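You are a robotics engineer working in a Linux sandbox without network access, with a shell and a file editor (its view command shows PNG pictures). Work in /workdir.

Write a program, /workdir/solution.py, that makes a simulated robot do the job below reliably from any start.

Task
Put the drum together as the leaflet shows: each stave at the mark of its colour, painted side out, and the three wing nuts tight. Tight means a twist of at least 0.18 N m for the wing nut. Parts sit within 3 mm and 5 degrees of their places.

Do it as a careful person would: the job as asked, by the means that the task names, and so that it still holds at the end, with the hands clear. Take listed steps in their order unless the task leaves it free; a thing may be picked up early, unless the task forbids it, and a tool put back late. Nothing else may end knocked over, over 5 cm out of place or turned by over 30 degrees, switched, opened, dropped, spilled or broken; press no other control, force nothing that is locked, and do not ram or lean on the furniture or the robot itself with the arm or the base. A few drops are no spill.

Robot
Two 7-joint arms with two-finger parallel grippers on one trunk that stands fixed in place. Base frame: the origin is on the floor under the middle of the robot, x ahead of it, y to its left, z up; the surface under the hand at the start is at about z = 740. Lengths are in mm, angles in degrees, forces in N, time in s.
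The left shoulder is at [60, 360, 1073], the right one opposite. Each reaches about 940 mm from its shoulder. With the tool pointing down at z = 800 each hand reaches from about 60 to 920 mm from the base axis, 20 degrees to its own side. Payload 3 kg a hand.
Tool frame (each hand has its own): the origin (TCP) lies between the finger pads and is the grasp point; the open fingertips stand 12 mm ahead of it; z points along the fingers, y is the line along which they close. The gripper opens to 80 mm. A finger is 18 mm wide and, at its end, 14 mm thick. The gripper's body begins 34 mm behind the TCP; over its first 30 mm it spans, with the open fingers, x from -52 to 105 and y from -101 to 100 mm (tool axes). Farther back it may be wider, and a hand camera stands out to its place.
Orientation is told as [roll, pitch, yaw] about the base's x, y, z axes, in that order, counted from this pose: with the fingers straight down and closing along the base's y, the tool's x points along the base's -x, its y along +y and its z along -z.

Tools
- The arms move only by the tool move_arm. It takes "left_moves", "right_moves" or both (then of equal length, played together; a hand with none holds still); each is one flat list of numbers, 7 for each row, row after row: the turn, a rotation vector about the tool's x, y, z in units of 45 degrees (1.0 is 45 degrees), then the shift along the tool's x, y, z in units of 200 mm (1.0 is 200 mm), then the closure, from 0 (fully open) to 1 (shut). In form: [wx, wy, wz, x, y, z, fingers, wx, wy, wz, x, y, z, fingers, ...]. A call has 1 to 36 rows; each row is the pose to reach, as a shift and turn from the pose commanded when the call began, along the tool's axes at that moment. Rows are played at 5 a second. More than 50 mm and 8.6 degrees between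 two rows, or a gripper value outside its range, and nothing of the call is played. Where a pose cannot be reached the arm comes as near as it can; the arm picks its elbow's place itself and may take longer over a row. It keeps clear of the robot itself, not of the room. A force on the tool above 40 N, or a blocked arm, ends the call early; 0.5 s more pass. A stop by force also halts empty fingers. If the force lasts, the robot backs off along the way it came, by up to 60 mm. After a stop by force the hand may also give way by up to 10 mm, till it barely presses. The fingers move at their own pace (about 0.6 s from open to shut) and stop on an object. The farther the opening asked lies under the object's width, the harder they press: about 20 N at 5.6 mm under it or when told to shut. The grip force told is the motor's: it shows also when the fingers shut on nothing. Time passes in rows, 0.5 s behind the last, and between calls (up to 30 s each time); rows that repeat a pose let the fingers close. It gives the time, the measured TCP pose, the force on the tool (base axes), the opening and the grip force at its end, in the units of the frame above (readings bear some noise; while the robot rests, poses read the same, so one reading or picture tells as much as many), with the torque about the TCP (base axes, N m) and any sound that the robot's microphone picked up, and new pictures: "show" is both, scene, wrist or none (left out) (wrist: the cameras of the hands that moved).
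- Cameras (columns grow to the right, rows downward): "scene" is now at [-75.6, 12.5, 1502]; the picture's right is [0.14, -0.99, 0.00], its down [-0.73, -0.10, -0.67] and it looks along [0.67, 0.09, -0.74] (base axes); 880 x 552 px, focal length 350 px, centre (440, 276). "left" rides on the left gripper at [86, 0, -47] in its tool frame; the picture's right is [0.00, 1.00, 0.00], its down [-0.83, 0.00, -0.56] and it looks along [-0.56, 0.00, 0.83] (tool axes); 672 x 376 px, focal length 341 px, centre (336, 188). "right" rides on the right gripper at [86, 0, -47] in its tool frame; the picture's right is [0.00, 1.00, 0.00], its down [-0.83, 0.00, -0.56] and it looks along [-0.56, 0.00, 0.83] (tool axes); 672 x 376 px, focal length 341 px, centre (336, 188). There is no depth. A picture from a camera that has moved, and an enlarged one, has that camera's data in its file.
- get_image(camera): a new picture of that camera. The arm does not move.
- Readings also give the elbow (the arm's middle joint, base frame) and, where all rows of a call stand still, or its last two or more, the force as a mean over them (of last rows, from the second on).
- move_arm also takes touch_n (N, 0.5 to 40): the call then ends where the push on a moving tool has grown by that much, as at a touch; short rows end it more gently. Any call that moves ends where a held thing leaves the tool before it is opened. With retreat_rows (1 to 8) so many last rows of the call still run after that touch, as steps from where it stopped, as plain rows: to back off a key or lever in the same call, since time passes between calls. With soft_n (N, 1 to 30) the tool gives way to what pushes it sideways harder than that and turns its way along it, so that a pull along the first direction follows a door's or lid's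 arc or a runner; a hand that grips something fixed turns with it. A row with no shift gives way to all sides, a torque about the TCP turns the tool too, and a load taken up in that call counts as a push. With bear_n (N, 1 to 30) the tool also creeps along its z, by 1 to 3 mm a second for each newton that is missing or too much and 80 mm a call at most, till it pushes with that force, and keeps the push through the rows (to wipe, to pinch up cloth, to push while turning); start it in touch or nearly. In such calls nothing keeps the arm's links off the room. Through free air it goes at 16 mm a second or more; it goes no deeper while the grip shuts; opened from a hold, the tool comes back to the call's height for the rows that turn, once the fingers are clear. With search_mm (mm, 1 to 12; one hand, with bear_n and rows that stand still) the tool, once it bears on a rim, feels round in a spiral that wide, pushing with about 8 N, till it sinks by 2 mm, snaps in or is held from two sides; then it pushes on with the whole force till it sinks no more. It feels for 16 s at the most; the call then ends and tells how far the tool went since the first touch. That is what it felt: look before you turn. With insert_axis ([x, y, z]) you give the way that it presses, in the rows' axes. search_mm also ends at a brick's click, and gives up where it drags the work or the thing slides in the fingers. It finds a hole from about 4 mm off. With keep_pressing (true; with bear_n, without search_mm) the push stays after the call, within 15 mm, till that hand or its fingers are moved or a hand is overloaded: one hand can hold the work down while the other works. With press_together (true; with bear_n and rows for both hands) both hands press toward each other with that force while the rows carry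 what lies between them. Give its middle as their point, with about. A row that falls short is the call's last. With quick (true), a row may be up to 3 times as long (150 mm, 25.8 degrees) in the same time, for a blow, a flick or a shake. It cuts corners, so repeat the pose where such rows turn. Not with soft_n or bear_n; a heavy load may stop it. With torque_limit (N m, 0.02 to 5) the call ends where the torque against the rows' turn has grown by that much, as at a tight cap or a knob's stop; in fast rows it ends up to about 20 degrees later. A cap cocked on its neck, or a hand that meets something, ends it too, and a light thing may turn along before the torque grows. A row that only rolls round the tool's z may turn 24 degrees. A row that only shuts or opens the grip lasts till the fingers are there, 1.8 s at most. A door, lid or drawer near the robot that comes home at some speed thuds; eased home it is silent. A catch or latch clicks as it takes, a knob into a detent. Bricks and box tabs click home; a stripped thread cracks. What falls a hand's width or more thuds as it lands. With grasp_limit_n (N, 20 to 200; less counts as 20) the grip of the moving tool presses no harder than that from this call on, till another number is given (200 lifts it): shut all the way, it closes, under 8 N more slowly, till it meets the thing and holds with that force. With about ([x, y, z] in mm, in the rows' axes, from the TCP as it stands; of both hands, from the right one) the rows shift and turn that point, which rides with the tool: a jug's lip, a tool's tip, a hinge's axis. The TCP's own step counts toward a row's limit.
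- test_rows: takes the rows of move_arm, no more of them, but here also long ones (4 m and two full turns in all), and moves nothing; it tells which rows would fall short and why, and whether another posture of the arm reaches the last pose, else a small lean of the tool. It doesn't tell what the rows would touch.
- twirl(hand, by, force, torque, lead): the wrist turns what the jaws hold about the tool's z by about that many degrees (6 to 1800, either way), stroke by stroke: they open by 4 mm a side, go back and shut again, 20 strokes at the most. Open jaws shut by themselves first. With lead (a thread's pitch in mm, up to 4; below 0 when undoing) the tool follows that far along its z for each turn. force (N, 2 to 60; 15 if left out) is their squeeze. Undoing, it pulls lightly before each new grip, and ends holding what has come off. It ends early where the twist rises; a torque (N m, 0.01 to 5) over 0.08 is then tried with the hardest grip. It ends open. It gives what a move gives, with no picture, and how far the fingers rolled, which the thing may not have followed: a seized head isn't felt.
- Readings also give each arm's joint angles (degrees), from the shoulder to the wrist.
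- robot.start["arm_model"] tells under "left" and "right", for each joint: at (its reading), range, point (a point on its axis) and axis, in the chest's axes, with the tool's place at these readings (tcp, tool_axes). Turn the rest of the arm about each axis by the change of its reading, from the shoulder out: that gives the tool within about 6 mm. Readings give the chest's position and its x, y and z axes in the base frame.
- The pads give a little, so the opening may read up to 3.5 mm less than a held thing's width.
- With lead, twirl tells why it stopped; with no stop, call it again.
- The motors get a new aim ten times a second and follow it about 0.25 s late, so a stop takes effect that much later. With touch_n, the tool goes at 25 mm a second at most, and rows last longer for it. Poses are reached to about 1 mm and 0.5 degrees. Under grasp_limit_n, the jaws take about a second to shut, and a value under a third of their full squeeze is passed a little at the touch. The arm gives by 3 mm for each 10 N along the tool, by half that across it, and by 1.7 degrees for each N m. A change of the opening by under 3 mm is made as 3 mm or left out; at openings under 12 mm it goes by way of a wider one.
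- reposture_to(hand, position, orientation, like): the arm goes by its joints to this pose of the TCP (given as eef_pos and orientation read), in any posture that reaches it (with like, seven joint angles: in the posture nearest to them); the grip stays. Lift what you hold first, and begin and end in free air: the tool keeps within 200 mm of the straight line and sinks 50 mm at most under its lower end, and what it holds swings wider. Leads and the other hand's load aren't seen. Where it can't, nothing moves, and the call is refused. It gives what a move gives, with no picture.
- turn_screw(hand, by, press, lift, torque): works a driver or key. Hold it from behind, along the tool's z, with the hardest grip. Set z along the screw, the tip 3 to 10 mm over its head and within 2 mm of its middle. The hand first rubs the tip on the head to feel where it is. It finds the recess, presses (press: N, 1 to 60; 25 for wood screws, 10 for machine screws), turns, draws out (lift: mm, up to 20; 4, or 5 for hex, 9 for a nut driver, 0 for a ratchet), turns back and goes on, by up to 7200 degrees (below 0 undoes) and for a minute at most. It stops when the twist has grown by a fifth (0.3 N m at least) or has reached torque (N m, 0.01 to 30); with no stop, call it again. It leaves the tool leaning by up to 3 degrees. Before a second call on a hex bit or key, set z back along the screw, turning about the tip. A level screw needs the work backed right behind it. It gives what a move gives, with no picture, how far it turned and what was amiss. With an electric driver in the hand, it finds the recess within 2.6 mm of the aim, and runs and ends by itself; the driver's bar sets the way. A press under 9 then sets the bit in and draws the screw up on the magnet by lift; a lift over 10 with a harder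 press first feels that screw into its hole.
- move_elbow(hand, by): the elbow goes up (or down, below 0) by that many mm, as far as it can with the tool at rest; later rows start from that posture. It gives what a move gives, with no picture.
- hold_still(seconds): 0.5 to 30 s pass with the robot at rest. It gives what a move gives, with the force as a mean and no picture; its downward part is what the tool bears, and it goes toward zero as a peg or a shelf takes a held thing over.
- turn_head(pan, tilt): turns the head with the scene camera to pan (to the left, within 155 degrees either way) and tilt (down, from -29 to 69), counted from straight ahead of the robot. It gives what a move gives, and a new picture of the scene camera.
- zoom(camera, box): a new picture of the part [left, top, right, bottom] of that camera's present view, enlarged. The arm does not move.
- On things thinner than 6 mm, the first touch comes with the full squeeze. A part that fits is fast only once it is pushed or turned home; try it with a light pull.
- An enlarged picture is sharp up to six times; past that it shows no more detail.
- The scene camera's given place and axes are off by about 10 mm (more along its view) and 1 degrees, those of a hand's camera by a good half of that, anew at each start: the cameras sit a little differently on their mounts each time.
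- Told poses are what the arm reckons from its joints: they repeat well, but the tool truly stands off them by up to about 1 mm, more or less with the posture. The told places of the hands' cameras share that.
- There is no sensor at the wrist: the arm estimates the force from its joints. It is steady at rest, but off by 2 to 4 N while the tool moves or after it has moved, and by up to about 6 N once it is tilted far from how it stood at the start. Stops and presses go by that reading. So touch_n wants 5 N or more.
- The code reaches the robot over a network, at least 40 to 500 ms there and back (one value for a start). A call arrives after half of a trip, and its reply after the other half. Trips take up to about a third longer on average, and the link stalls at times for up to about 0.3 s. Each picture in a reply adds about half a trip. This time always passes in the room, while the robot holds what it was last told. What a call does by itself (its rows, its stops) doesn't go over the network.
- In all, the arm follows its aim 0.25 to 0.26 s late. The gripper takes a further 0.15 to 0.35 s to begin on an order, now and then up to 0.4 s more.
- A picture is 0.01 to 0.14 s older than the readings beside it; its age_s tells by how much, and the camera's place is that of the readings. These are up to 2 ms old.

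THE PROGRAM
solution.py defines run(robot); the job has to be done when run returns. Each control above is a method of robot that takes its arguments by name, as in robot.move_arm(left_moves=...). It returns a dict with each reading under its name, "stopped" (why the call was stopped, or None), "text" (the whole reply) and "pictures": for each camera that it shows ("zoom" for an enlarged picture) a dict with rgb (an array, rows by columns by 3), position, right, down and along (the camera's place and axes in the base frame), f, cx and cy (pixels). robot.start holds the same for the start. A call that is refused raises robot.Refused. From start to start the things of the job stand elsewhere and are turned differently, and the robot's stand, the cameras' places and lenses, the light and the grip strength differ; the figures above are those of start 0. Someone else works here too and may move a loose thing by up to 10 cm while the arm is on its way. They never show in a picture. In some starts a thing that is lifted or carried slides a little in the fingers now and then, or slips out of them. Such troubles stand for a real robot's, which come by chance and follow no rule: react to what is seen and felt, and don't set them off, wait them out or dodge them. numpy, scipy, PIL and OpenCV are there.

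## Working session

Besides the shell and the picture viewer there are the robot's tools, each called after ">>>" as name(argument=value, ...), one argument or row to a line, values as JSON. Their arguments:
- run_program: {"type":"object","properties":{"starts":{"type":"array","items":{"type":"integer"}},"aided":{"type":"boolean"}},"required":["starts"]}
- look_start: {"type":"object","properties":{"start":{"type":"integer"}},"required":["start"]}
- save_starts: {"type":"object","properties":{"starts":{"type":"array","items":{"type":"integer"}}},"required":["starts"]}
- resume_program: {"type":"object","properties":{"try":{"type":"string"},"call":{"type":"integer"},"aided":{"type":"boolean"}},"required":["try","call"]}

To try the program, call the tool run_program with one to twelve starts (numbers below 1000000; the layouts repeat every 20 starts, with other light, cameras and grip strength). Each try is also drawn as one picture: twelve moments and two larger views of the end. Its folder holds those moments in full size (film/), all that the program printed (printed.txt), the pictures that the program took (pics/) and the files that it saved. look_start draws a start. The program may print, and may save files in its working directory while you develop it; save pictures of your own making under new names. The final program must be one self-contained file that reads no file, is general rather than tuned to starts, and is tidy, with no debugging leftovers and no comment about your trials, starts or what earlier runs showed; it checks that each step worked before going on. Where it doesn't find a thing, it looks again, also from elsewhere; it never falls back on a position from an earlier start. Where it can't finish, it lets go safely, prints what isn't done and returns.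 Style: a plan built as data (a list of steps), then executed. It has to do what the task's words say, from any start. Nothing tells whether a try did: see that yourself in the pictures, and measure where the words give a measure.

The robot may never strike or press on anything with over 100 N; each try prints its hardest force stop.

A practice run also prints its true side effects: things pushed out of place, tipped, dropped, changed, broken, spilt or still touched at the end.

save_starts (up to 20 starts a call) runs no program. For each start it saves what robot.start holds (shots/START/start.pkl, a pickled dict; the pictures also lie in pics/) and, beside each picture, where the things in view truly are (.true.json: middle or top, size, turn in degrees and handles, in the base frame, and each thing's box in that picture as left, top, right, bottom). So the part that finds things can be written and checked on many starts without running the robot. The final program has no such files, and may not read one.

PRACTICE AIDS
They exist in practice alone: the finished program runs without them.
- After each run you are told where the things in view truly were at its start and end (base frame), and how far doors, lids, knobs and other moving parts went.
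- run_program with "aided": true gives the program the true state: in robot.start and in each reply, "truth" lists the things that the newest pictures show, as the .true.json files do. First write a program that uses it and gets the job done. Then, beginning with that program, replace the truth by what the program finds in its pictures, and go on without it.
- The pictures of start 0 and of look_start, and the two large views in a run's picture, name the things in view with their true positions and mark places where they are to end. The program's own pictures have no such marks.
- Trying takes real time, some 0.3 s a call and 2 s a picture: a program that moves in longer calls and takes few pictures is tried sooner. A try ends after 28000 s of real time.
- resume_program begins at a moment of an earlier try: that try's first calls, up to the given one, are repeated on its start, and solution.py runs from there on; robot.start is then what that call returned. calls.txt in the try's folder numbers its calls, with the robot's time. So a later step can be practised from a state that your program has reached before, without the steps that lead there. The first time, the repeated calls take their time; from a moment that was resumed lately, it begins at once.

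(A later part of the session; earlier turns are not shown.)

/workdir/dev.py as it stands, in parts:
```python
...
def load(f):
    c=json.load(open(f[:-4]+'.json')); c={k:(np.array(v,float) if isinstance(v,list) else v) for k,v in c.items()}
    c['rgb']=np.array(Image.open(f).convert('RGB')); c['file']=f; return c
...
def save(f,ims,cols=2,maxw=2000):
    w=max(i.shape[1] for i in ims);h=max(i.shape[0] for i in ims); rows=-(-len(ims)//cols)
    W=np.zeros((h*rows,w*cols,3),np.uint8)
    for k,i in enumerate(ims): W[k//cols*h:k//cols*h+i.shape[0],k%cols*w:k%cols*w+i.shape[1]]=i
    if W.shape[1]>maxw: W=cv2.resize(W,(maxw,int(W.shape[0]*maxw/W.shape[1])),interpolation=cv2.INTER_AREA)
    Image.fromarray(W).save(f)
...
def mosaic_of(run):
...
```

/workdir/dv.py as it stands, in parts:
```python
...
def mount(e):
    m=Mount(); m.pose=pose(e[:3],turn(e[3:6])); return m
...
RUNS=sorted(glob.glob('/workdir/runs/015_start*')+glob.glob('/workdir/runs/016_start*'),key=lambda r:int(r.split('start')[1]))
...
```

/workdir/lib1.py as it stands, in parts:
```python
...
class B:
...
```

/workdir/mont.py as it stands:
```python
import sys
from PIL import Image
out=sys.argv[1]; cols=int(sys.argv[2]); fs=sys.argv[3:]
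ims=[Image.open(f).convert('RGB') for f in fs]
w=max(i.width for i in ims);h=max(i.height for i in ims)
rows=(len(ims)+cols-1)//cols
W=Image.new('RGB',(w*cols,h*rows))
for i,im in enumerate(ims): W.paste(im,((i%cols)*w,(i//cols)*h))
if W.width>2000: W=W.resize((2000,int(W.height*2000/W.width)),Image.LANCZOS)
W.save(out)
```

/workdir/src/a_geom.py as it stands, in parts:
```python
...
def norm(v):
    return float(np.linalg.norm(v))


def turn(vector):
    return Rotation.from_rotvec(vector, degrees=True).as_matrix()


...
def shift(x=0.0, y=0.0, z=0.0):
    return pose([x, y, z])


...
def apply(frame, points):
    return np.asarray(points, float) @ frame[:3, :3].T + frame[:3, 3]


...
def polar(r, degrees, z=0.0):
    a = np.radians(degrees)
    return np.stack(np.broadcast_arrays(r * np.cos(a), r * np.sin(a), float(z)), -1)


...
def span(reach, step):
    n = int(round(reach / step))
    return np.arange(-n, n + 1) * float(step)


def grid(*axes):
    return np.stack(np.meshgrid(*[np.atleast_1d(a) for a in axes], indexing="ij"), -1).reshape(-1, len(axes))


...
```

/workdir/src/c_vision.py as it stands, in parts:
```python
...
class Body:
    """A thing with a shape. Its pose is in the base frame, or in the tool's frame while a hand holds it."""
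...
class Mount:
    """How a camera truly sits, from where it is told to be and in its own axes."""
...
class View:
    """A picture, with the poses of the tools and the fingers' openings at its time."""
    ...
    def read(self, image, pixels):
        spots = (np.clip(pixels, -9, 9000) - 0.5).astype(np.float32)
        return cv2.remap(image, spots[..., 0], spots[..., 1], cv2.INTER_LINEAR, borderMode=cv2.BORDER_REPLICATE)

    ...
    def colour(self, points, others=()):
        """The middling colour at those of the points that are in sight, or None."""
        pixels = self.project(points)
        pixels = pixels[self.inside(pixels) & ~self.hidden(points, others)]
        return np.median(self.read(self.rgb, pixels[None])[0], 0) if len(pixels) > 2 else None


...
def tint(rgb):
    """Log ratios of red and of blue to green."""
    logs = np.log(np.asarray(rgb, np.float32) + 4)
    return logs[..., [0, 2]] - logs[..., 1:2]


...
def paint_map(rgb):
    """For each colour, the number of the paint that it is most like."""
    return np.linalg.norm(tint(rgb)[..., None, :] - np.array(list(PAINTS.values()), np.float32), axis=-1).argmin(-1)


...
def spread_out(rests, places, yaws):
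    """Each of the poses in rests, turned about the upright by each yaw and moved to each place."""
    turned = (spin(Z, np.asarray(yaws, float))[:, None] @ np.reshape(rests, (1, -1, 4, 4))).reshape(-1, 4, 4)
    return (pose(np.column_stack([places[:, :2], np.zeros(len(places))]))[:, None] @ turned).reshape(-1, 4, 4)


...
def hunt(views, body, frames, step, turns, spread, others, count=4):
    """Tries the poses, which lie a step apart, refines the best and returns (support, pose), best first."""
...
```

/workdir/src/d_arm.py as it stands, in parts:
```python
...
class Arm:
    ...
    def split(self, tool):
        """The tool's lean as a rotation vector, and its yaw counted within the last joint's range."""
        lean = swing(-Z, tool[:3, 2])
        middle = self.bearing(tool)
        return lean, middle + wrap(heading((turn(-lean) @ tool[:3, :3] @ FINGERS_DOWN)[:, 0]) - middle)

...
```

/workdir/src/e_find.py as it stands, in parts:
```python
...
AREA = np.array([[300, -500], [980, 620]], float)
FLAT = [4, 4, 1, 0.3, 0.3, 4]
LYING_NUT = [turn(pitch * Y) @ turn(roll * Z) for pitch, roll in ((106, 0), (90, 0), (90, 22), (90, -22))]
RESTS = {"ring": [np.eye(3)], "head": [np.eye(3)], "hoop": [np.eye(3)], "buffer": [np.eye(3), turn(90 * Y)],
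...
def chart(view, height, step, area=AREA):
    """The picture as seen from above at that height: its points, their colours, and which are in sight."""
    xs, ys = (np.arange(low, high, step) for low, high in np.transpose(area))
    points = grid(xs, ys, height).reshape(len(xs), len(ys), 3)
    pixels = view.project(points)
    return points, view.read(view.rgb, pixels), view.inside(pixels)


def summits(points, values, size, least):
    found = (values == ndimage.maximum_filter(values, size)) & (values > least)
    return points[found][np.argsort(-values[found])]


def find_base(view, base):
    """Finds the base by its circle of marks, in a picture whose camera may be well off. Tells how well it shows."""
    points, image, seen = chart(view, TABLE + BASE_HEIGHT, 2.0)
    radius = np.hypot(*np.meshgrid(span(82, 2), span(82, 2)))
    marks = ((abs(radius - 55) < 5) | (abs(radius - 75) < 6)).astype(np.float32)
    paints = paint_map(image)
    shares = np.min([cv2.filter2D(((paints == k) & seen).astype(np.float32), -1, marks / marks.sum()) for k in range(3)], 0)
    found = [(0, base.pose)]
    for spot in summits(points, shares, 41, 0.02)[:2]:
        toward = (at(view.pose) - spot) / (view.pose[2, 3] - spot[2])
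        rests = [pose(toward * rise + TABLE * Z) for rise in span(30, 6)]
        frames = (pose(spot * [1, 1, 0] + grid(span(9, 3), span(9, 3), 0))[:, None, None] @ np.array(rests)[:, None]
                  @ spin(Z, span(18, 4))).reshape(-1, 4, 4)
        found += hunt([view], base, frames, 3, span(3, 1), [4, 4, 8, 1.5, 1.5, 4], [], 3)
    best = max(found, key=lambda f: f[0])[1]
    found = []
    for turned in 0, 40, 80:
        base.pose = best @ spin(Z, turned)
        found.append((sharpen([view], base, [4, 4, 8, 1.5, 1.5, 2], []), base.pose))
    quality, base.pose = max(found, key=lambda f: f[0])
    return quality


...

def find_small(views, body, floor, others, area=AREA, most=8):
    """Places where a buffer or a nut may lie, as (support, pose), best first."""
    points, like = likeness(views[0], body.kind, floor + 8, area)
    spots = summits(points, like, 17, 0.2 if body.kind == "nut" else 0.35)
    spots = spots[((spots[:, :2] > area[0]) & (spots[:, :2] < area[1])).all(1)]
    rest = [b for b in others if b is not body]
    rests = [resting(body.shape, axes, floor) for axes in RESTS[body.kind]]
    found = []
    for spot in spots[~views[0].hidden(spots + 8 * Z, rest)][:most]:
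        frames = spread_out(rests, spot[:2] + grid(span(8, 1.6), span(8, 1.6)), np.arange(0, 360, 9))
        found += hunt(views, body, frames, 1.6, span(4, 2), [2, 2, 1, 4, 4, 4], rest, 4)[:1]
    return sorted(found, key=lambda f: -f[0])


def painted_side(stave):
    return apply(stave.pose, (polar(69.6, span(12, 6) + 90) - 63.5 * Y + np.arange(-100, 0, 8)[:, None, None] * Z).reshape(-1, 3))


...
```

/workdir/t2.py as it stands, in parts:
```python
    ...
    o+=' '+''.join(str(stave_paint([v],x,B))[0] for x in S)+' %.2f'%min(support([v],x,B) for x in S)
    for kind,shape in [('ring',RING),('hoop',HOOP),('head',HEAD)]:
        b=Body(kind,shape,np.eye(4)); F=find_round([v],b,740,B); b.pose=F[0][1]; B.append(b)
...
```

View /workdir/v/a.png

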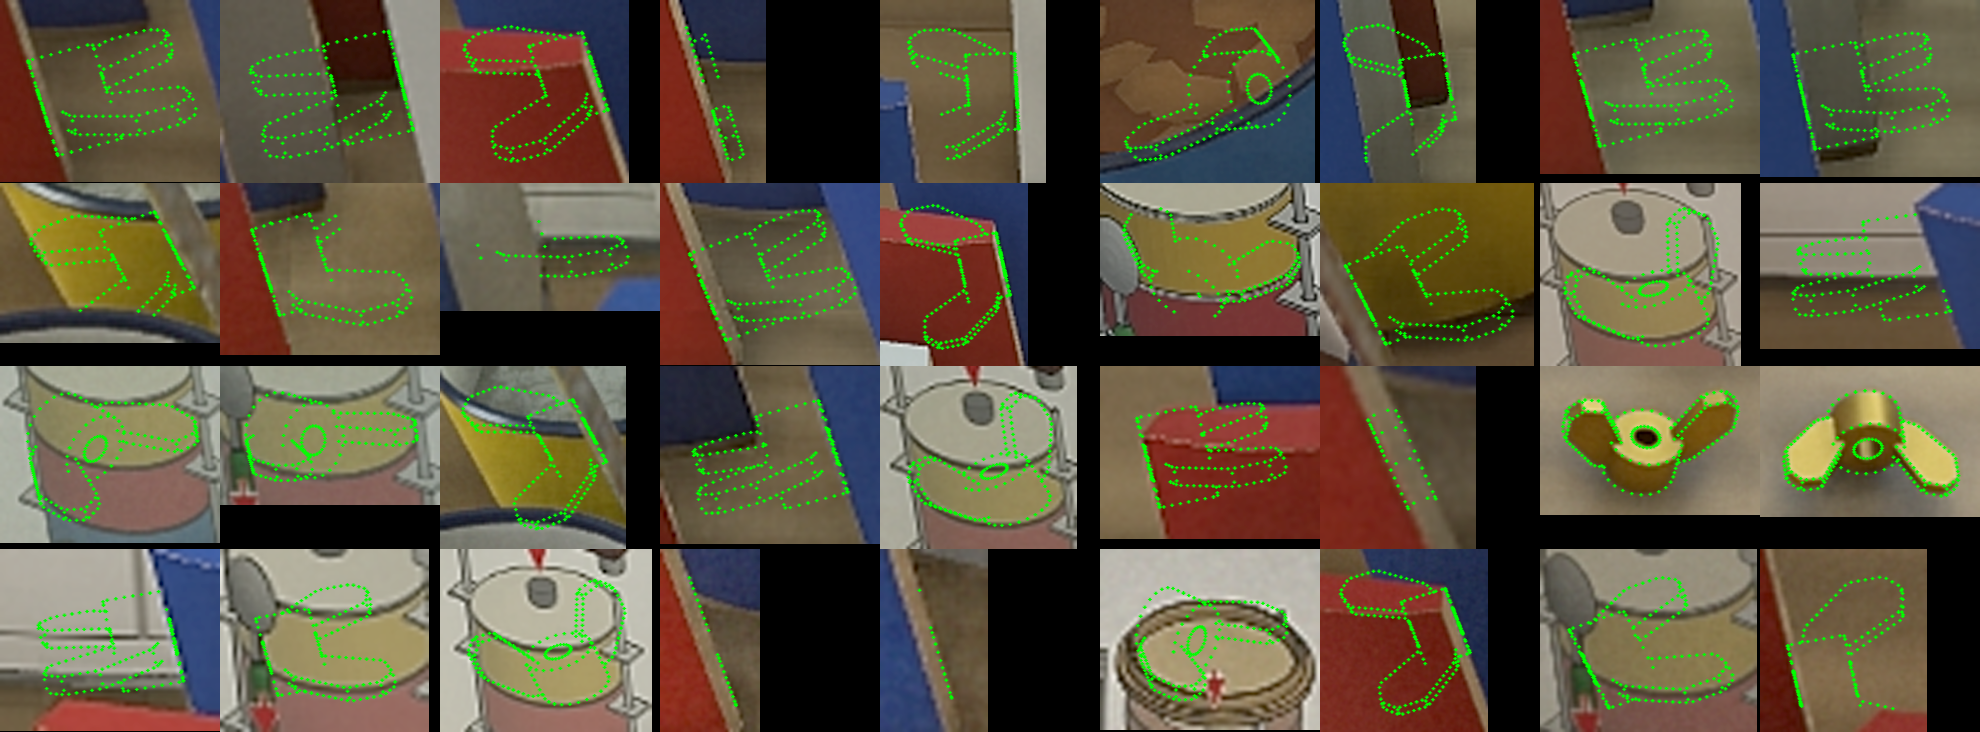

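```bash
cd /workdir && python - <<'EOF'
s=open('src/e_find.py').read()
s=s.replace('''    marks = ((abs(radius - 55) < 5) | (abs(radius - 75) < 6)).astype(np.float32)
    paints = paint_map(image)
    shares = np.min([cv2.filter2D(((paints == k) & seen).astype(np.float32), -1, marks / marks.sum()) for k in range(3)], 0)
    found = [(0, base.pose)]
    for spot in summits(points, shares, 41, 0.02)[:2]:
''','''    marks, middle = (abs(radius - 55) < 5) | (abs(radius - 75) < 6), radius < 42
    kernel = (marks / marks.sum() - middle / middle.sum()).astype(np.float32)
    paints = paint_map(image)
    shares = np.min([cv2.filter2D(((paints == k) & seen).astype(np.float32), -1, kernel) for k in range(3)], 0)
    found = [(0, base.pose)]
    for spot in summits(points, shares, 21, 0.02)[:6]:
        if max(f[0] for f in found) > 0.45:
            break
''')
open('src/e_find.py','w').write(s)
EOF
export OMP_NUM_THREADS=1; python t2.py 0 > o0.txt & python t2.py 1 > o1.txt; wait; cat o0.txt o1.txt; python mont.py v/a.png 1 v/n0.png v/n1.png
```

```text
1: base 0.73 [605.2   69.76 727.7    0.63  -0.31  -0.26] mount [  5.85   0.78 -23.18  -0.33   0.46  -0.41]
  rack 0.67 brwrwbwbr 0.62 ring 0.69/0.37 e[2. 0.] hoop 0.76/0.38 e[-12.  -1.] head 0.60/0.00 e[1. 0.]
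  buffer 0.87[ 403. -306.]t1/-0 0.84[ 484. -291.]t1/1 0.83[ 525. -334.]t0/0 0.49[533. 528.]t6/5 0.45[978. 151.]t89/-0
  nut 0.62[ 722. -285.]t89/-0 0.62[ 674. -302.]t1/1 0.59[ 602. -273.]t90/-0 0.34[882. 216.]t85/28 0.22[828. 486.]t93/-18 6
3: base 0.73 [618.61  22.47 724.62  -0.06   0.66   1.12] mount [17.64 -7.03 -3.49  0.66 -0.04  0.03]
  rack 0.65 brwrwbwbr 0.63 ring 0.73/0.39 e[ 5. -1.] hoop 0.79/0.42 e[-15.  -7.] head 0.63/0.00 e[5. 3.]
  buffer 0.87[ 469. -357.]t0/-0 0.87[ 426. -265.]t0/-0 0.81[ 860. -291.]t1/-0 0.59[911. -31.]t91/0 0.51[576. 477.]t6/5
  nut 0.57[ 629. -349.]t0/0 0.51[ 858. -346.]t90/0 0.28[951. 632.]t95/0 0.27[896. 170.]t87/-25 0.18[797. 598.]t105/2 6
5: base 0.08 [921.17 197.16 763.18   0.36  -0.42 -10.56] mount [ 186.95  221.08 -187.9    -0.71    0.21   -0.21]
  rack 0.12 NNwNNwNNw -0.04 ring 0.43/0.35 e[-229.    7.] hoop 0.31/0.00 e[-184. -660.] head 0.17/0.16 e[-376.  610.]
  buffer 0.51[ 811. -460.]t4/2 0.36[ 753. -163.]t86/-0 0.30[ 870. -421.]t90/0 0.27[936. -85.]t95/0 0.25[905. -65.]t4/4
  nut 0.32[410. 123.]t90/-22 0.30[447.  55.]t90/-22 0.29[463.  60.]t91/2 0.25[857. 573.]t104/0 0.24[ 803. -192.]t91/0 7
7: base 0.73 [603.95  16.78 750.93   0.15  -0.31   1.89] mount [  5.   -10.55  19.38  -0.31   0.11  -0.09]
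  rack 0.69 brwrwbwbr 0.61 ring 0.71/0.37 e[1. 2.] hoop 0.77/0.35 e[-13.   3.] head 0.59/0.00 e[-0.  2.]
  buffer 0.85[ 457. -341.]t0/-0 0.82[ 763. -324.]t0/0 0.81[ 703. -335.]t0/0 0.56[895. -52.]t90/-0 0.51[583. 480.]t6/1
  nut 0.62[ 615. -332.]t1/0 0.60[ 664. -356.]t1/0 0.26[955. 621.]t107/0 0.24[747. 604.]t105/-2 0.22[888. 457.]t86/22 6
9: base 0.08 [712.03 563.02 736.02   0.26   0.03  10.96] mount [ 440.19  113.12 -107.86    0.18    0.04   -0.5 ]
  rack 0.41 brwrwbwbr 0.08 ring 0.45/0.29 e[ -55. -223.] hoop 0.33/0.16 e[-184. -457.] head 0.18/0.15 e[-245.  383.]
  buffer 0.60[ 663. -389.]t88/0 0.59[359. 122.]t4/-1 0.33[942. 577.]t92/0 0.25[ 966. -222.]t5/-3 0.24[950. 503.]t4/-4
  nut 0.36[742. 597.]t88/-23 0.29[752. 145.]t87/-0 0.27[500. -19.]t2/-1 0.27[950. 479.]t103/-0 0.22[503. -87.]t88/-20 7
11: base 0.76 [677.64  50.04 766.79  -1.02  -0.23  -0.15] mount [ 8.5  11.96 22.45 -0.2  -0.76  0.69]
  rack 0.65 brwrwbwbr 0.57 ring 0.67/0.35 e[1. 0.] hoop 0.78/0.37 e[-9. -6.] head 0.60/0.00 e[ 1. -1.]
  buffer 0.86[ 496. -294.]t0/-0 0.84[ 579. -275.]t0/-0 0.82[ 623. -272.]t0/-0 0.60[966. 136.]t87/1 0.55[ 704. -468.]t87/-0
  nut 0.60[ 700. -307.]t90/-0 0.52[ 881. -301.]t90/-0 0.29[926. 490.]t87/22 0.25[ 367. -224.]t90/-22 0.25[ 498. -147.]t93/-22 6
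2: base 0.05 [903.88 271.21 770.04  -0.55   1.05  15.67] mount [ 254.24  253.53 -157.6     1.15   -0.57    0.43]
  rack 0.04 wwwwwwNNw -0.05 ring 0.36/0.32 e[-193.  -37.] hoop 0.29/0.00 e[-158. -697.] head 0.17/0.14 e[-137.   49.]
  buffer 0.49[ 705. -111.]t92/-0 0.33[ 909. -461.]t87/-0 0.33[ 934. -225.]t91/-0 0.26[887. -97.]t9/7 0.25[ 740. -241.]t94/-0
  nut 0.32[459.  -2.]t89/-26 0.29[391.  50.]t89/21 0.28[484. 123.]t90/-19 0.26[ 793. -203.]t91/-1 0.23[412. -25.]t90/-20 7
4: base 0.04 [953.19 377.75 761.63   0.22  -0.6    2.98] mount [ 252.9   295.59 -253.31   -0.64    0.06   -0.28]
  rack 0.22 NNwNNwNNw -0.02 ring 0.39/0.31 e[-208. -238.] hoop 0.18/0.17 e[ 459. -864.] head 0.18/0.15 e[  65. -383.]
  buffer 0.55[ 767. -394.]t5/-1 0.33[ 653. -123.]t88/-0 0.33[907. 337.]t91/0 0.29[ 819. -347.]t87/-0 0.27[933. 479.]t90/-0
  nut 0.31[326. 133.]t90/22 0.27[421. 218.]t89/23 0.25[709. -97.]t90/-1 0.25[876. 445.]t87/0 0.20[377. 100.]t91/23 6
6: base 0.09 [751.49 255.77 745.03  -0.28   0.15  13.56] mount [  89.25  133.95 -107.94    0.08   -0.32    0.2 ]
  rack 0.62 brwrwbwbr 0.62 ring 0.70/0.38 e[-157.  -86.] hoop 0.77/0.34 e[-168.  -92.] head 0.57/0.00 e[-154.  -86.]
  buffer 0.84[ 330. -264.]t1/-1 0.82[ 375. -262.]t1/-1 0.51[379. 549.]t6/3 0.50[919. 240.]t93/0 0.41[ 856. -104.]t87/0
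  nut 0.59[ 441. -261.]t1/0 0.57[ 509. -290.]t91/0 0.54[ 605. -281.]t91/1 0.22[799. 613.]t91/-2 0.22[806. 117.]t90/1 7
8: base 0.07 [758.78 452.03 757.47  -0.38   0.07  10.03] mount [447.59 120.02 -80.21   0.03  -0.63   0.22]
  rack 0.12 wwwwwwwww 0.00 ring 0.42/0.40 e[ -78. -235.] hoop 0.39/0.18 e[-179. -456.] head 0.21/0.19 e[ -17. -161.]
  buffer 0.59[421.  21.]t4/-2 0.38[ 826. -396.]t87/0 0.27[846. 197.]t93/-0 0.26[729. 129.]t83/0 0.24[987. 199.]t91/0
  nut 0.34[ 549. -122.]t91/-19 0.30[ 700. -193.]t90/-25 0.29[665. -77.]t90/-2 0.29[638. 107.]t89/-26 0.25[ 590. -215.]t88/-20 7
10: base 0.70 [630.75 113.52 762.06   0.49  -0.7    0.38] mount [-2.62 -5.97 22.37 -0.71  0.35 -0.31]
  rack 0.63 brwrwbwbr 0.59 ring 0.69/0.36 e[-0.  2.] hoop 0.79/0.39 e[-9. -5.] head 0.59/0.00 e[-1. -0.]
  buffer 0.86[448.  26.]t0/-0 0.84[ 475. -232.]t0/0 0.84[ 624. -241.]t0/-0 0.52[587. 581.]t5/-3 0.46[916. 223.]t84/-0
  nut 0.64[ 549. -225.]t90/-0 0.55[ 676. -214.]t90/-0 0.54[ 844. -239.]t90/0 0.31[918. 380.]t0/0 0.28[451. -84.]t95/-18 6
13: base 0.74 [496.8   61.94 746.67   0.47  -0.52  59.58] mount [-8.57 -2.71  7.76 -0.23  0.47 -0.42]
  rack 0.64 brwrwbwbr 0.58 ring 0.69/0.32 e[-2.  1.] hoop 0.75/0.35 e[-12.  -6.] head 0.56/0.00 e[-3.  0.]
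  buffer 0.87[ 388. -299.]t1/-1 0.86[ 443. -311.]t1/-1 0.84[ 503. -306.]t1/-1 0.73[866.  -9.]t87/0 0.48[533. 528.]t6/4
  nut 0.60[ 683. -293.]t1/1 0.58[ 567. -295.]t90/-0 0.55[ 737. -308.]t89/-0 0.24[933.  -3.]t89/0 0.18[949. 549.]t85/-2 6
```

View /workdir/v/a.png

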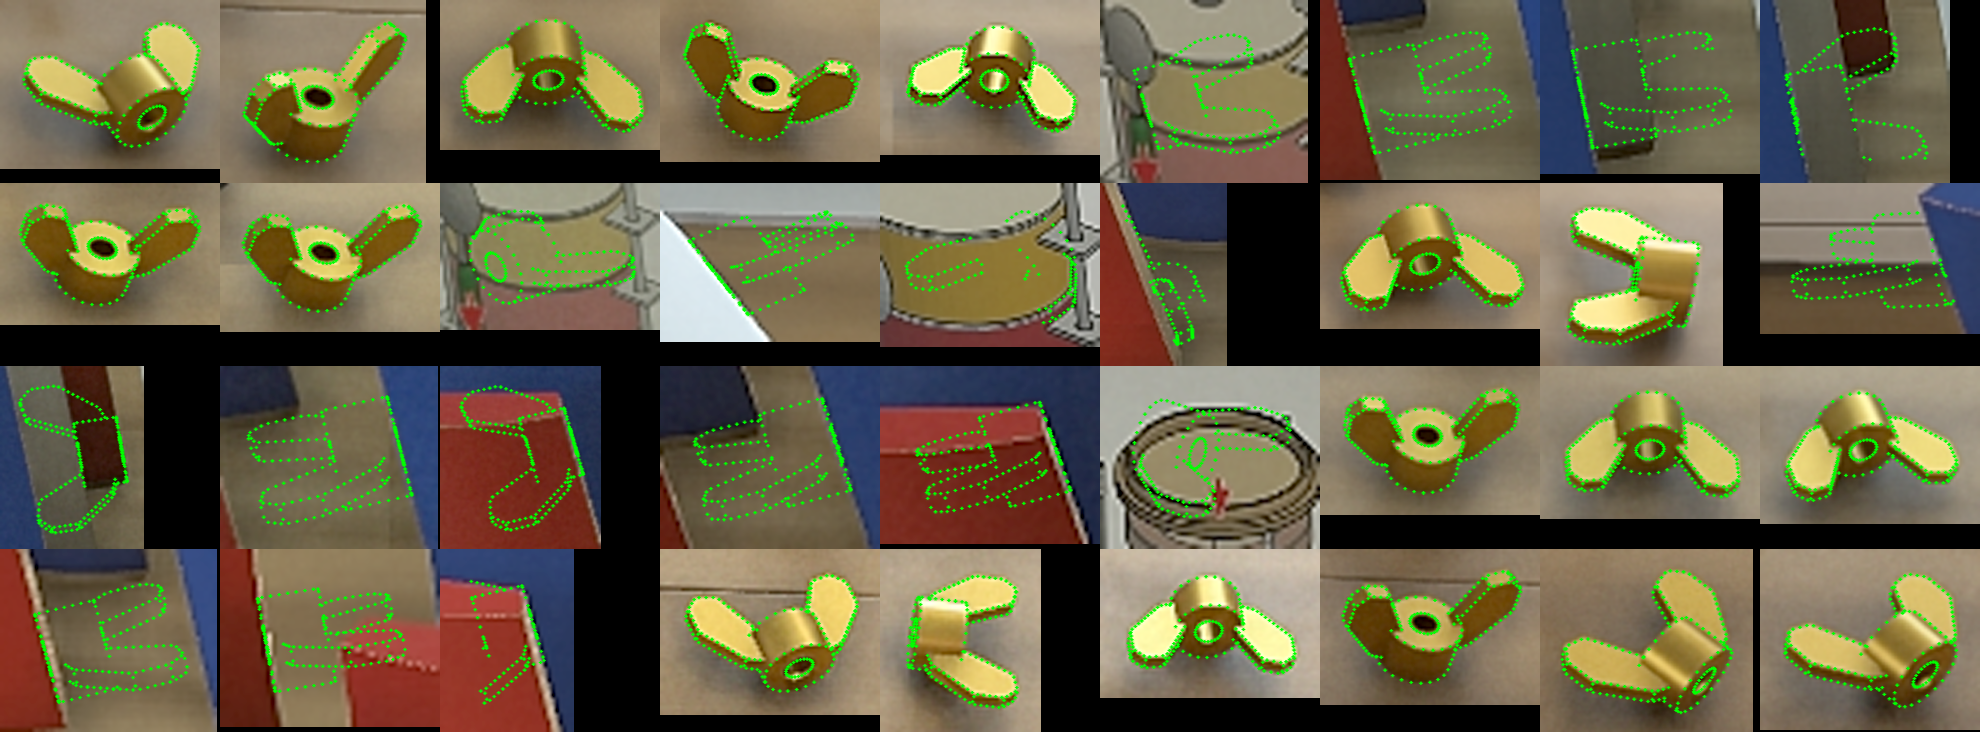

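```bash
cd /workdir && cat > t3.py <<'EOF'
from dv import *
C={**pickle.load(open('coarse0.pkl','rb')),**pickle.load(open('coarse1.pkl','rb'))}
ims=[]
for r in RUNS:
    s=int(r.split('start')[1]); v=View(mosaic_of(r),Mount())
    if s in (1,3,7,11,10,13):
        v.mount.pose=C[s][0]; B=C[s][1][0][1]
        print(s,' '.join(str(tint(v.colour(apply(B,polar(75,20+40*k+span(10,2),26.4))))) for k in range(6)),'wood',tint(v.colour(apply(B,polar(66,np.arange(9)*40,26.4)))))
        S=[Body('s',STAVE,p) for k,p in C[s][1] if k=='stave']
        print('   ',' '.join(str(tint(v.colour(painted_side(x),S))) for x in S[:3]),'top',' '.join(str(tint(v.colour(apply(x.pose,grid(span(15,3),0,.5))))) for x in S[:3]))
    p,im,seen=chart(v,766,2.,np.array([[400,-400],[950,500]])); ims.append(np.array([(255,0,0),(255,255,255),(0,0,255),(60,40,0)],np.uint8)[paint_map(im)][::-1,::-1])
save('v/a.png',ims,4)
EOF
python t3.py
```

```text
1 [-0.31  0.55] [ 1.02 -0.1 ] [-0.01 -0.08] [-0.31  0.56] [ 0.96 -0.09] [-0.01 -0.07] wood [ 0.35 -0.24]
    [-0.34  0.64] [ 1.39 -0.51] [ 0.02 -0.09] top [-0.42  0.63] [ 1.15 -0.14] [-0.01 -0.06]
3 [-0.3   0.52] [ 0.99 -0.11] [-0.01 -0.08] [-0.29  0.55] [ 0.93 -0.1 ] [-0.01 -0.07] wood [ 0.34 -0.27]
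    [-0.31  0.59] [ 1.35 -0.47] [ 0.03 -0.1 ] top [-0.4   0.61] [ 1.15 -0.15] [-0.01 -0.07]
7 [-0.38  0.54] [ 0.97 -0.13] [-0.04 -0.1 ] [-0.34  0.53] [ 0.92 -0.14] [-0.03 -0.08] wood [ 0.26 -0.29]
    [-0.47  0.65] [ 1.38 -0.47] [-0.01 -0.13] top [-0.44  0.59] [ 1.07 -0.16] [-0.04 -0.08]
10 [-0.35  0.57] [ 1.05 -0.12] [ 0.01 -0.07] [-0.31  0.58] [ 0.97 -0.09] [-0.01 -0.06] wood [ 0.38 -0.21]
    [-0.25  0.64] [ 1.36 -0.49] [ 0.02 -0.05] top [-0.39  0.63] [ 1.15 -0.15] [-0.01 -0.05]
11 [-0.25  0.54] [ 1.06 -0.13] [ 0.04 -0.09] [-0.27  0.53] [ 0.98 -0.13] [ 0.04 -0.08] wood [ 0.39 -0.23]
    [-0.38  0.54] [ 1.41 -0.56] [ 0.07 -0.1 ] top [-0.32  0.6 ] [ 1.18 -0.15] [ 0.03 -0.08]
13 [-0.29  0.55] [ 1.04 -0.13] [ 0.01 -0.09] [-0.29  0.52] [ 0.99 -0.09] [ 0.02 -0.08] wood [ 0.39 -0.25]
    [-0.3   0.65] [ 1.42 -0.53] [ 0.04 -0.11] top [-0.38  0.62] [ 1.2  -0.18] [ 0.01 -0.07]
```

View /workdir/v/a.png

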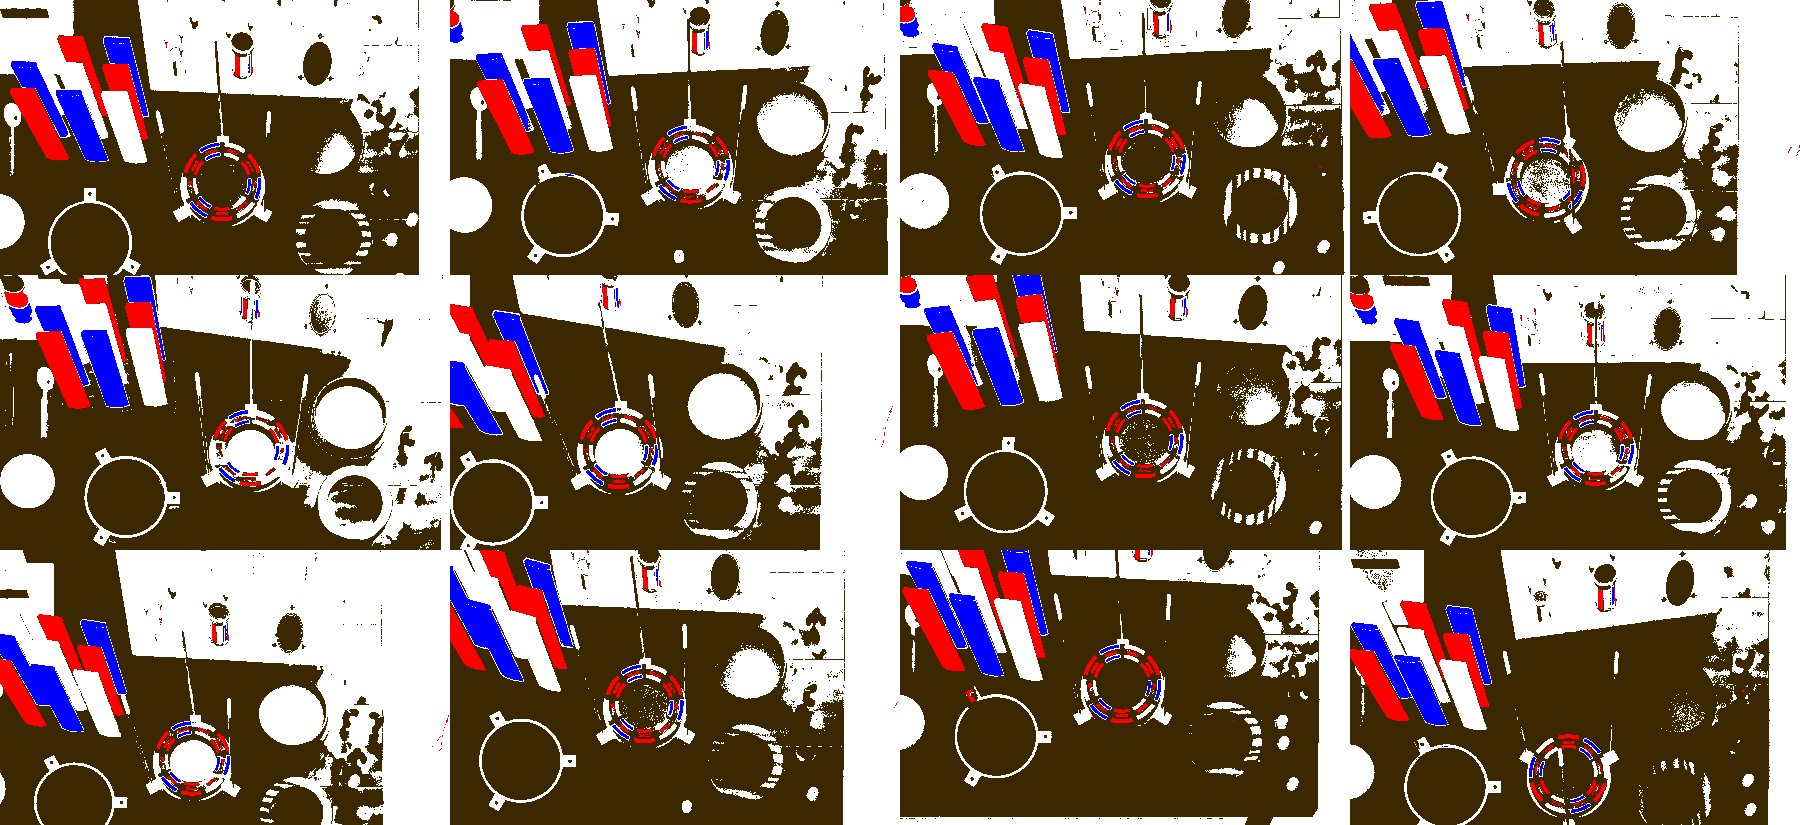

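```bash
cd /workdir && sed -i 's/^PAINTS = .*/PAINTS = {"red": (1.15, -0.2), "blue": (-0.35, 0.58), "white": (0.0, -0.06), "wood": (0.22, -0.42)}/' src/c_vision.py && python - <<'EOF'
s=open('src/e_find.py').read()
s=s.replace("kernel) for k in range(3)], 0)","kernel) for k in range(2)], 0)").replace("(marks / marks.sum() - middle / middle.sum())","(marks / marks.sum() - 2 * middle / middle.sum())")
s=s.replace('''LYING_NUT = [turn(pitch * Y) @ turn(roll * Z) for pitch, roll in ((106, 0), (90, 0), (90, 22), (90, -22))]''','''LYING_NUT = [turn(pitch * Y) @ turn(roll * Z) for pitch, roll in ((90, 0), (106, 0), (90, 22), (90, -22))]''')
s=s.replace("area=AREA, most=8","area=AREA, most=14")
open('src/e_find.py','w').write(s)
s=open('t2.py').read()
s=s.replace("    for kind,shape in [('ring'","""    wide=View(load(sorted(glob.glob(r+'/pics/*scene.png'))[1]),v.mount); b=Body('leaflet',LEAFLET,np.eye(4))
    F=hunt([wide],b,spread_out(shift(z=740),grid(np.arange(600,1100,9.),np.arange(-400,900,9.)),span(21,3)),9,span(3,1),[10,10,1,.3,.3,5],B,8)
    for f in F:
        if f[0]>.45 and all(norm(at(f[1])-at(x.pose))>380 for x in B if x.kind=='leaflet'): B.append(Body('leaflet',LEAFLET,f[1])); o+=f" leaf {f[0]:.2f}{at(f[1])[:2].round()}"
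    for kind,shape in [('ring'""")
s=s.replace("F[:5])","F[:4])")
open('t2.py','w').write(s)
EOF
export OMP_NUM_THREADS=1; python t2.py 0 > o0.txt & python t2.py 1 > o1.txt; wait; cat o0.txt o1.txt | sed 's/ mount.*//; s/ e\[[^]]*\]//g; s/  */ /g'
```

```text
1: base 0.73 [605.2 69.76 727.7 0.63 -0.31 -0.26]
 rack 0.67 brwrwbwbr 0.62 leaf 0.64[844. 579.] leaf 0.58[787. -6.] ring 0.69/0.37 hoop 0.76/0.38 head 0.60/0.00
 buffer 0.87[ 403. -306.]t1/-0 0.84[ 484. -291.]t1/1 0.83[ 525. -334.]t0/0 0.60[ 609. -469.]t90/-0
 nut 0.62[ 722. -285.]t89/-0 0.62[ 674. -302.]t1/1 0.59[ 602. -273.]t90/-0 0.33[882. 216.]t85/28 8
3: base 0.73 [618.61 22.47 724.62 -0.06 0.66 1.12]
 rack 0.65 brwrwbwbr 0.63 leaf 0.64[883. 534.] leaf 0.61[872. -45.] ring 0.73/0.39 hoop 0.79/0.42 head 0.63/0.00
 buffer 0.87[ 469. -357.]t0/-0 0.87[ 426. -265.]t0/-0 0.81[ 860. -291.]t1/-0 0.51[576. 477.]t6/5
 nut 0.64[ 690. -347.]t0/-0 0.57[ 629. -349.]t0/0 0.51[ 858. -346.]t90/0 0.35[861. 435.]t90/22 8
5: base 0.74 [615.31 -2.18 725.56 0.38 0.91 -0.65]
 rack 0.70 brwrwbwbr 0.61 leaf 0.68[899. 525.] leaf 0.58[888. -13.] ring 0.71/0.34 hoop 0.78/0.40 head 0.60/0.00
 buffer 0.86[ 504. -330.]t0/-0 0.85[ 581. -322.]t0/0 0.82[ 568. -361.]t0/0 0.50[ 364. -220.]t90/0
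 nut 0.59[ 915. -291.]t90/-0 0.58[ 672. -312.]t89/-0 0.54[ 632. -386.]t90/0 0.31[ 384. -387.]t90/-24 7
7: base 0.73 [603.95 16.78 750.93 0.15 -0.31 1.89]
 rack 0.69 brwrwbwbr 0.61 leaf 0.65[892. 531.] leaf 0.56[852. -75.] ring 0.71/0.37 hoop 0.77/0.35 head 0.59/0.00
 buffer 0.86[ 457. -341.]t0/0 0.82[ 763. -324.]t1/-0 0.81[ 703. -335.]t0/-0 0.51[583. 480.]t6/4
 nut 0.62[ 615. -332.]t1/0 0.60[ 664. -356.]t1/0 0.54[ 836. -340.]t90/0 0.31[ 389. -386.]t89/-23 6
9: base 0.72 [560.26 119.34 705.17 0.32 1. -1.73]
 rack 0.65 brwrwbwbr 0.56 leaf 0.63[807. 32.] leaf 0.60[841. 629.] ring 0.73/0.33 hoop 0.77/0.37 head 0.63/0.00
 buffer 0.87[ 469. -260.]t0/0 0.85[ 538. -237.]t0/-0 0.84[ 739. -261.]t0/0 0.51[ 612. -416.]t96/0
 nut 0.59[ 602. -243.]t90/0 0.57[ 669. -297.]t89/0 0.56[ 684. -217.]t90/0 0.27[491. 70.]t92/21 6
11: base 0.76 [677.64 50.04 766.79 -1.02 -0.23 -0.15]
 rack 0.65 brwrwbwbr 0.57 leaf 0.64[946. 579.] leaf 0.59[922. -6.] ring 0.67/0.35 hoop 0.78/0.37 head 0.60/0.00
 buffer 0.86[ 496. -294.]t0/-0 0.84[ 579. -275.]t0/-0 0.82[ 623. -272.]t0/-0 0.55[ 704. -468.]t87/-0
 nut 0.60[ 700. -307.]t90/-0 0.58[ 748. -289.]t90/0 0.52[ 881. -301.]t90/-0 0.30[ 433. -337.]t90/2 6
2: base 0.74 [617.72 17.92 741.95 0.17 0.59 0.85]
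 rack 0.70 brwrwbwbr 0.64 leaf 0.65[886. 534.] leaf 0.57[850. -35.] ring 0.71/0.35 hoop 0.77/0.34 head 0.57/0.00
 buffer 0.85[460. 29.]t1/-1 0.83[ 625. -330.]t0/-0 0.83[ 696. -378.]t0/-0 0.53[ 369. -243.]t90/-0
 nut 0.62[ 564. -314.]t89/0 0.59[ 820. -355.]t90/0 0.55[ 723. -318.]t90/0 0.36[843. 352.]t90/23 9
4: base 0.70 [591.32 107.24 742.25 0.44 -0.73 94.14]
 rack 0.71 brwrwbwbr 0.59 leaf 0.62[830. 71.] leaf 0.58[875. 623.] ring 0.72/0.38 hoop 0.78/0.39 head 0.63/0.00
 buffer 0.87[ 478. -259.]t0/-0 0.86[ 522. -274.]t0/-0 0.83[ 592. -264.]t0/-0 0.47[581. 580.]t5/2
 nut 0.61[ 629. -237.]t0/-0 0.60[ 685. -238.]t90/-0 0.59[ 845. -174.]t89/-0 0.47[851. 430.]t90/-17 8
6: base 0.69 [589.86 158.51 752.93 -0.37 -0.61 -0.16]
 rack 0.63 brwrwbwbr 0.60 leaf 0.63[844. 680.] leaf 0.58[841. 151.] ring 0.70/0.35 hoop 0.77/0.37 head 0.61/0.00
 buffer 0.84[ 486. -177.]t0/0 0.84[369. -98.]t1/-0 0.81[ 530. -175.]t1/-0 0.50[ 614. -354.]t87/0
 nut 0.58[ 595. -174.]t1/-0 0.57[ 662. -203.]t90/-0 0.54[ 755. -193.]t90/0 0.29[404. -42.]t87/26 7
8: base 0.71 [619.62 7.97 721.55 0.4 0.97 -0.27]
 rack 0.65 brwrwbwbr 0.60 leaf 0.61[881. 522.] leaf 0.61[839. -15.] ring 0.73/0.39 hoop 0.80/0.46 head 0.64/0.00
 buffer 0.85[ 482. -360.]t0/-0 0.83[ 537. -321.]t0/0 0.80[ 695. -385.]t0/-0 0.60[ 365. -227.]t90/0
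 nut 0.60[ 631. -361.]t90/-0 0.59[ 723. -334.]t1/-1 0.56[ 797. -314.]t90/-0 0.32[ 386. -388.]t89/-24 6
10: base 0.70 [630.75 113.52 762.06 0.49 -0.7 0.38]
 rack 0.63 brwrwbwbr 0.59 leaf 0.62[896. 629.] leaf 0.58[860. 77.] ring 0.69/0.36 hoop 0.79/0.39 head 0.59/0.00
 buffer 0.86[448. 26.]t0/-0 0.84[ 475. -232.]t0/0 0.84[ 624. -241.]t0/-0 0.52[587. 581.]t5/-3
 nut 0.64[ 549. -225.]t90/-0 0.55[ 676. -214.]t90/-0 0.54[ 844. -239.]t90/0 0.35[658. 67.]t105/-0 7
13: base 0.74 [496.8 61.94 746.66 0.47 -0.52 59.58]
 rack 0.64 brwrwbwbr 0.58 leaf 0.65[842. 578.] leaf 0.62[826. -35.] ring 0.69/0.32 hoop 0.75/0.35 head 0.56/0.00
 buffer 0.87[ 388. -299.]t1/-1 0.86[ 443. -311.]t1/0 0.84[ 503. -306.]t1/-1 0.57[ 604. -469.]t90/-0
 nut 0.60[ 683. -293.]t1/-1 0.58[ 567. -295.]t90/-0 0.55[ 737. -308.]t89/-0 0.32[ 387. -127.]t88/-27 6
```

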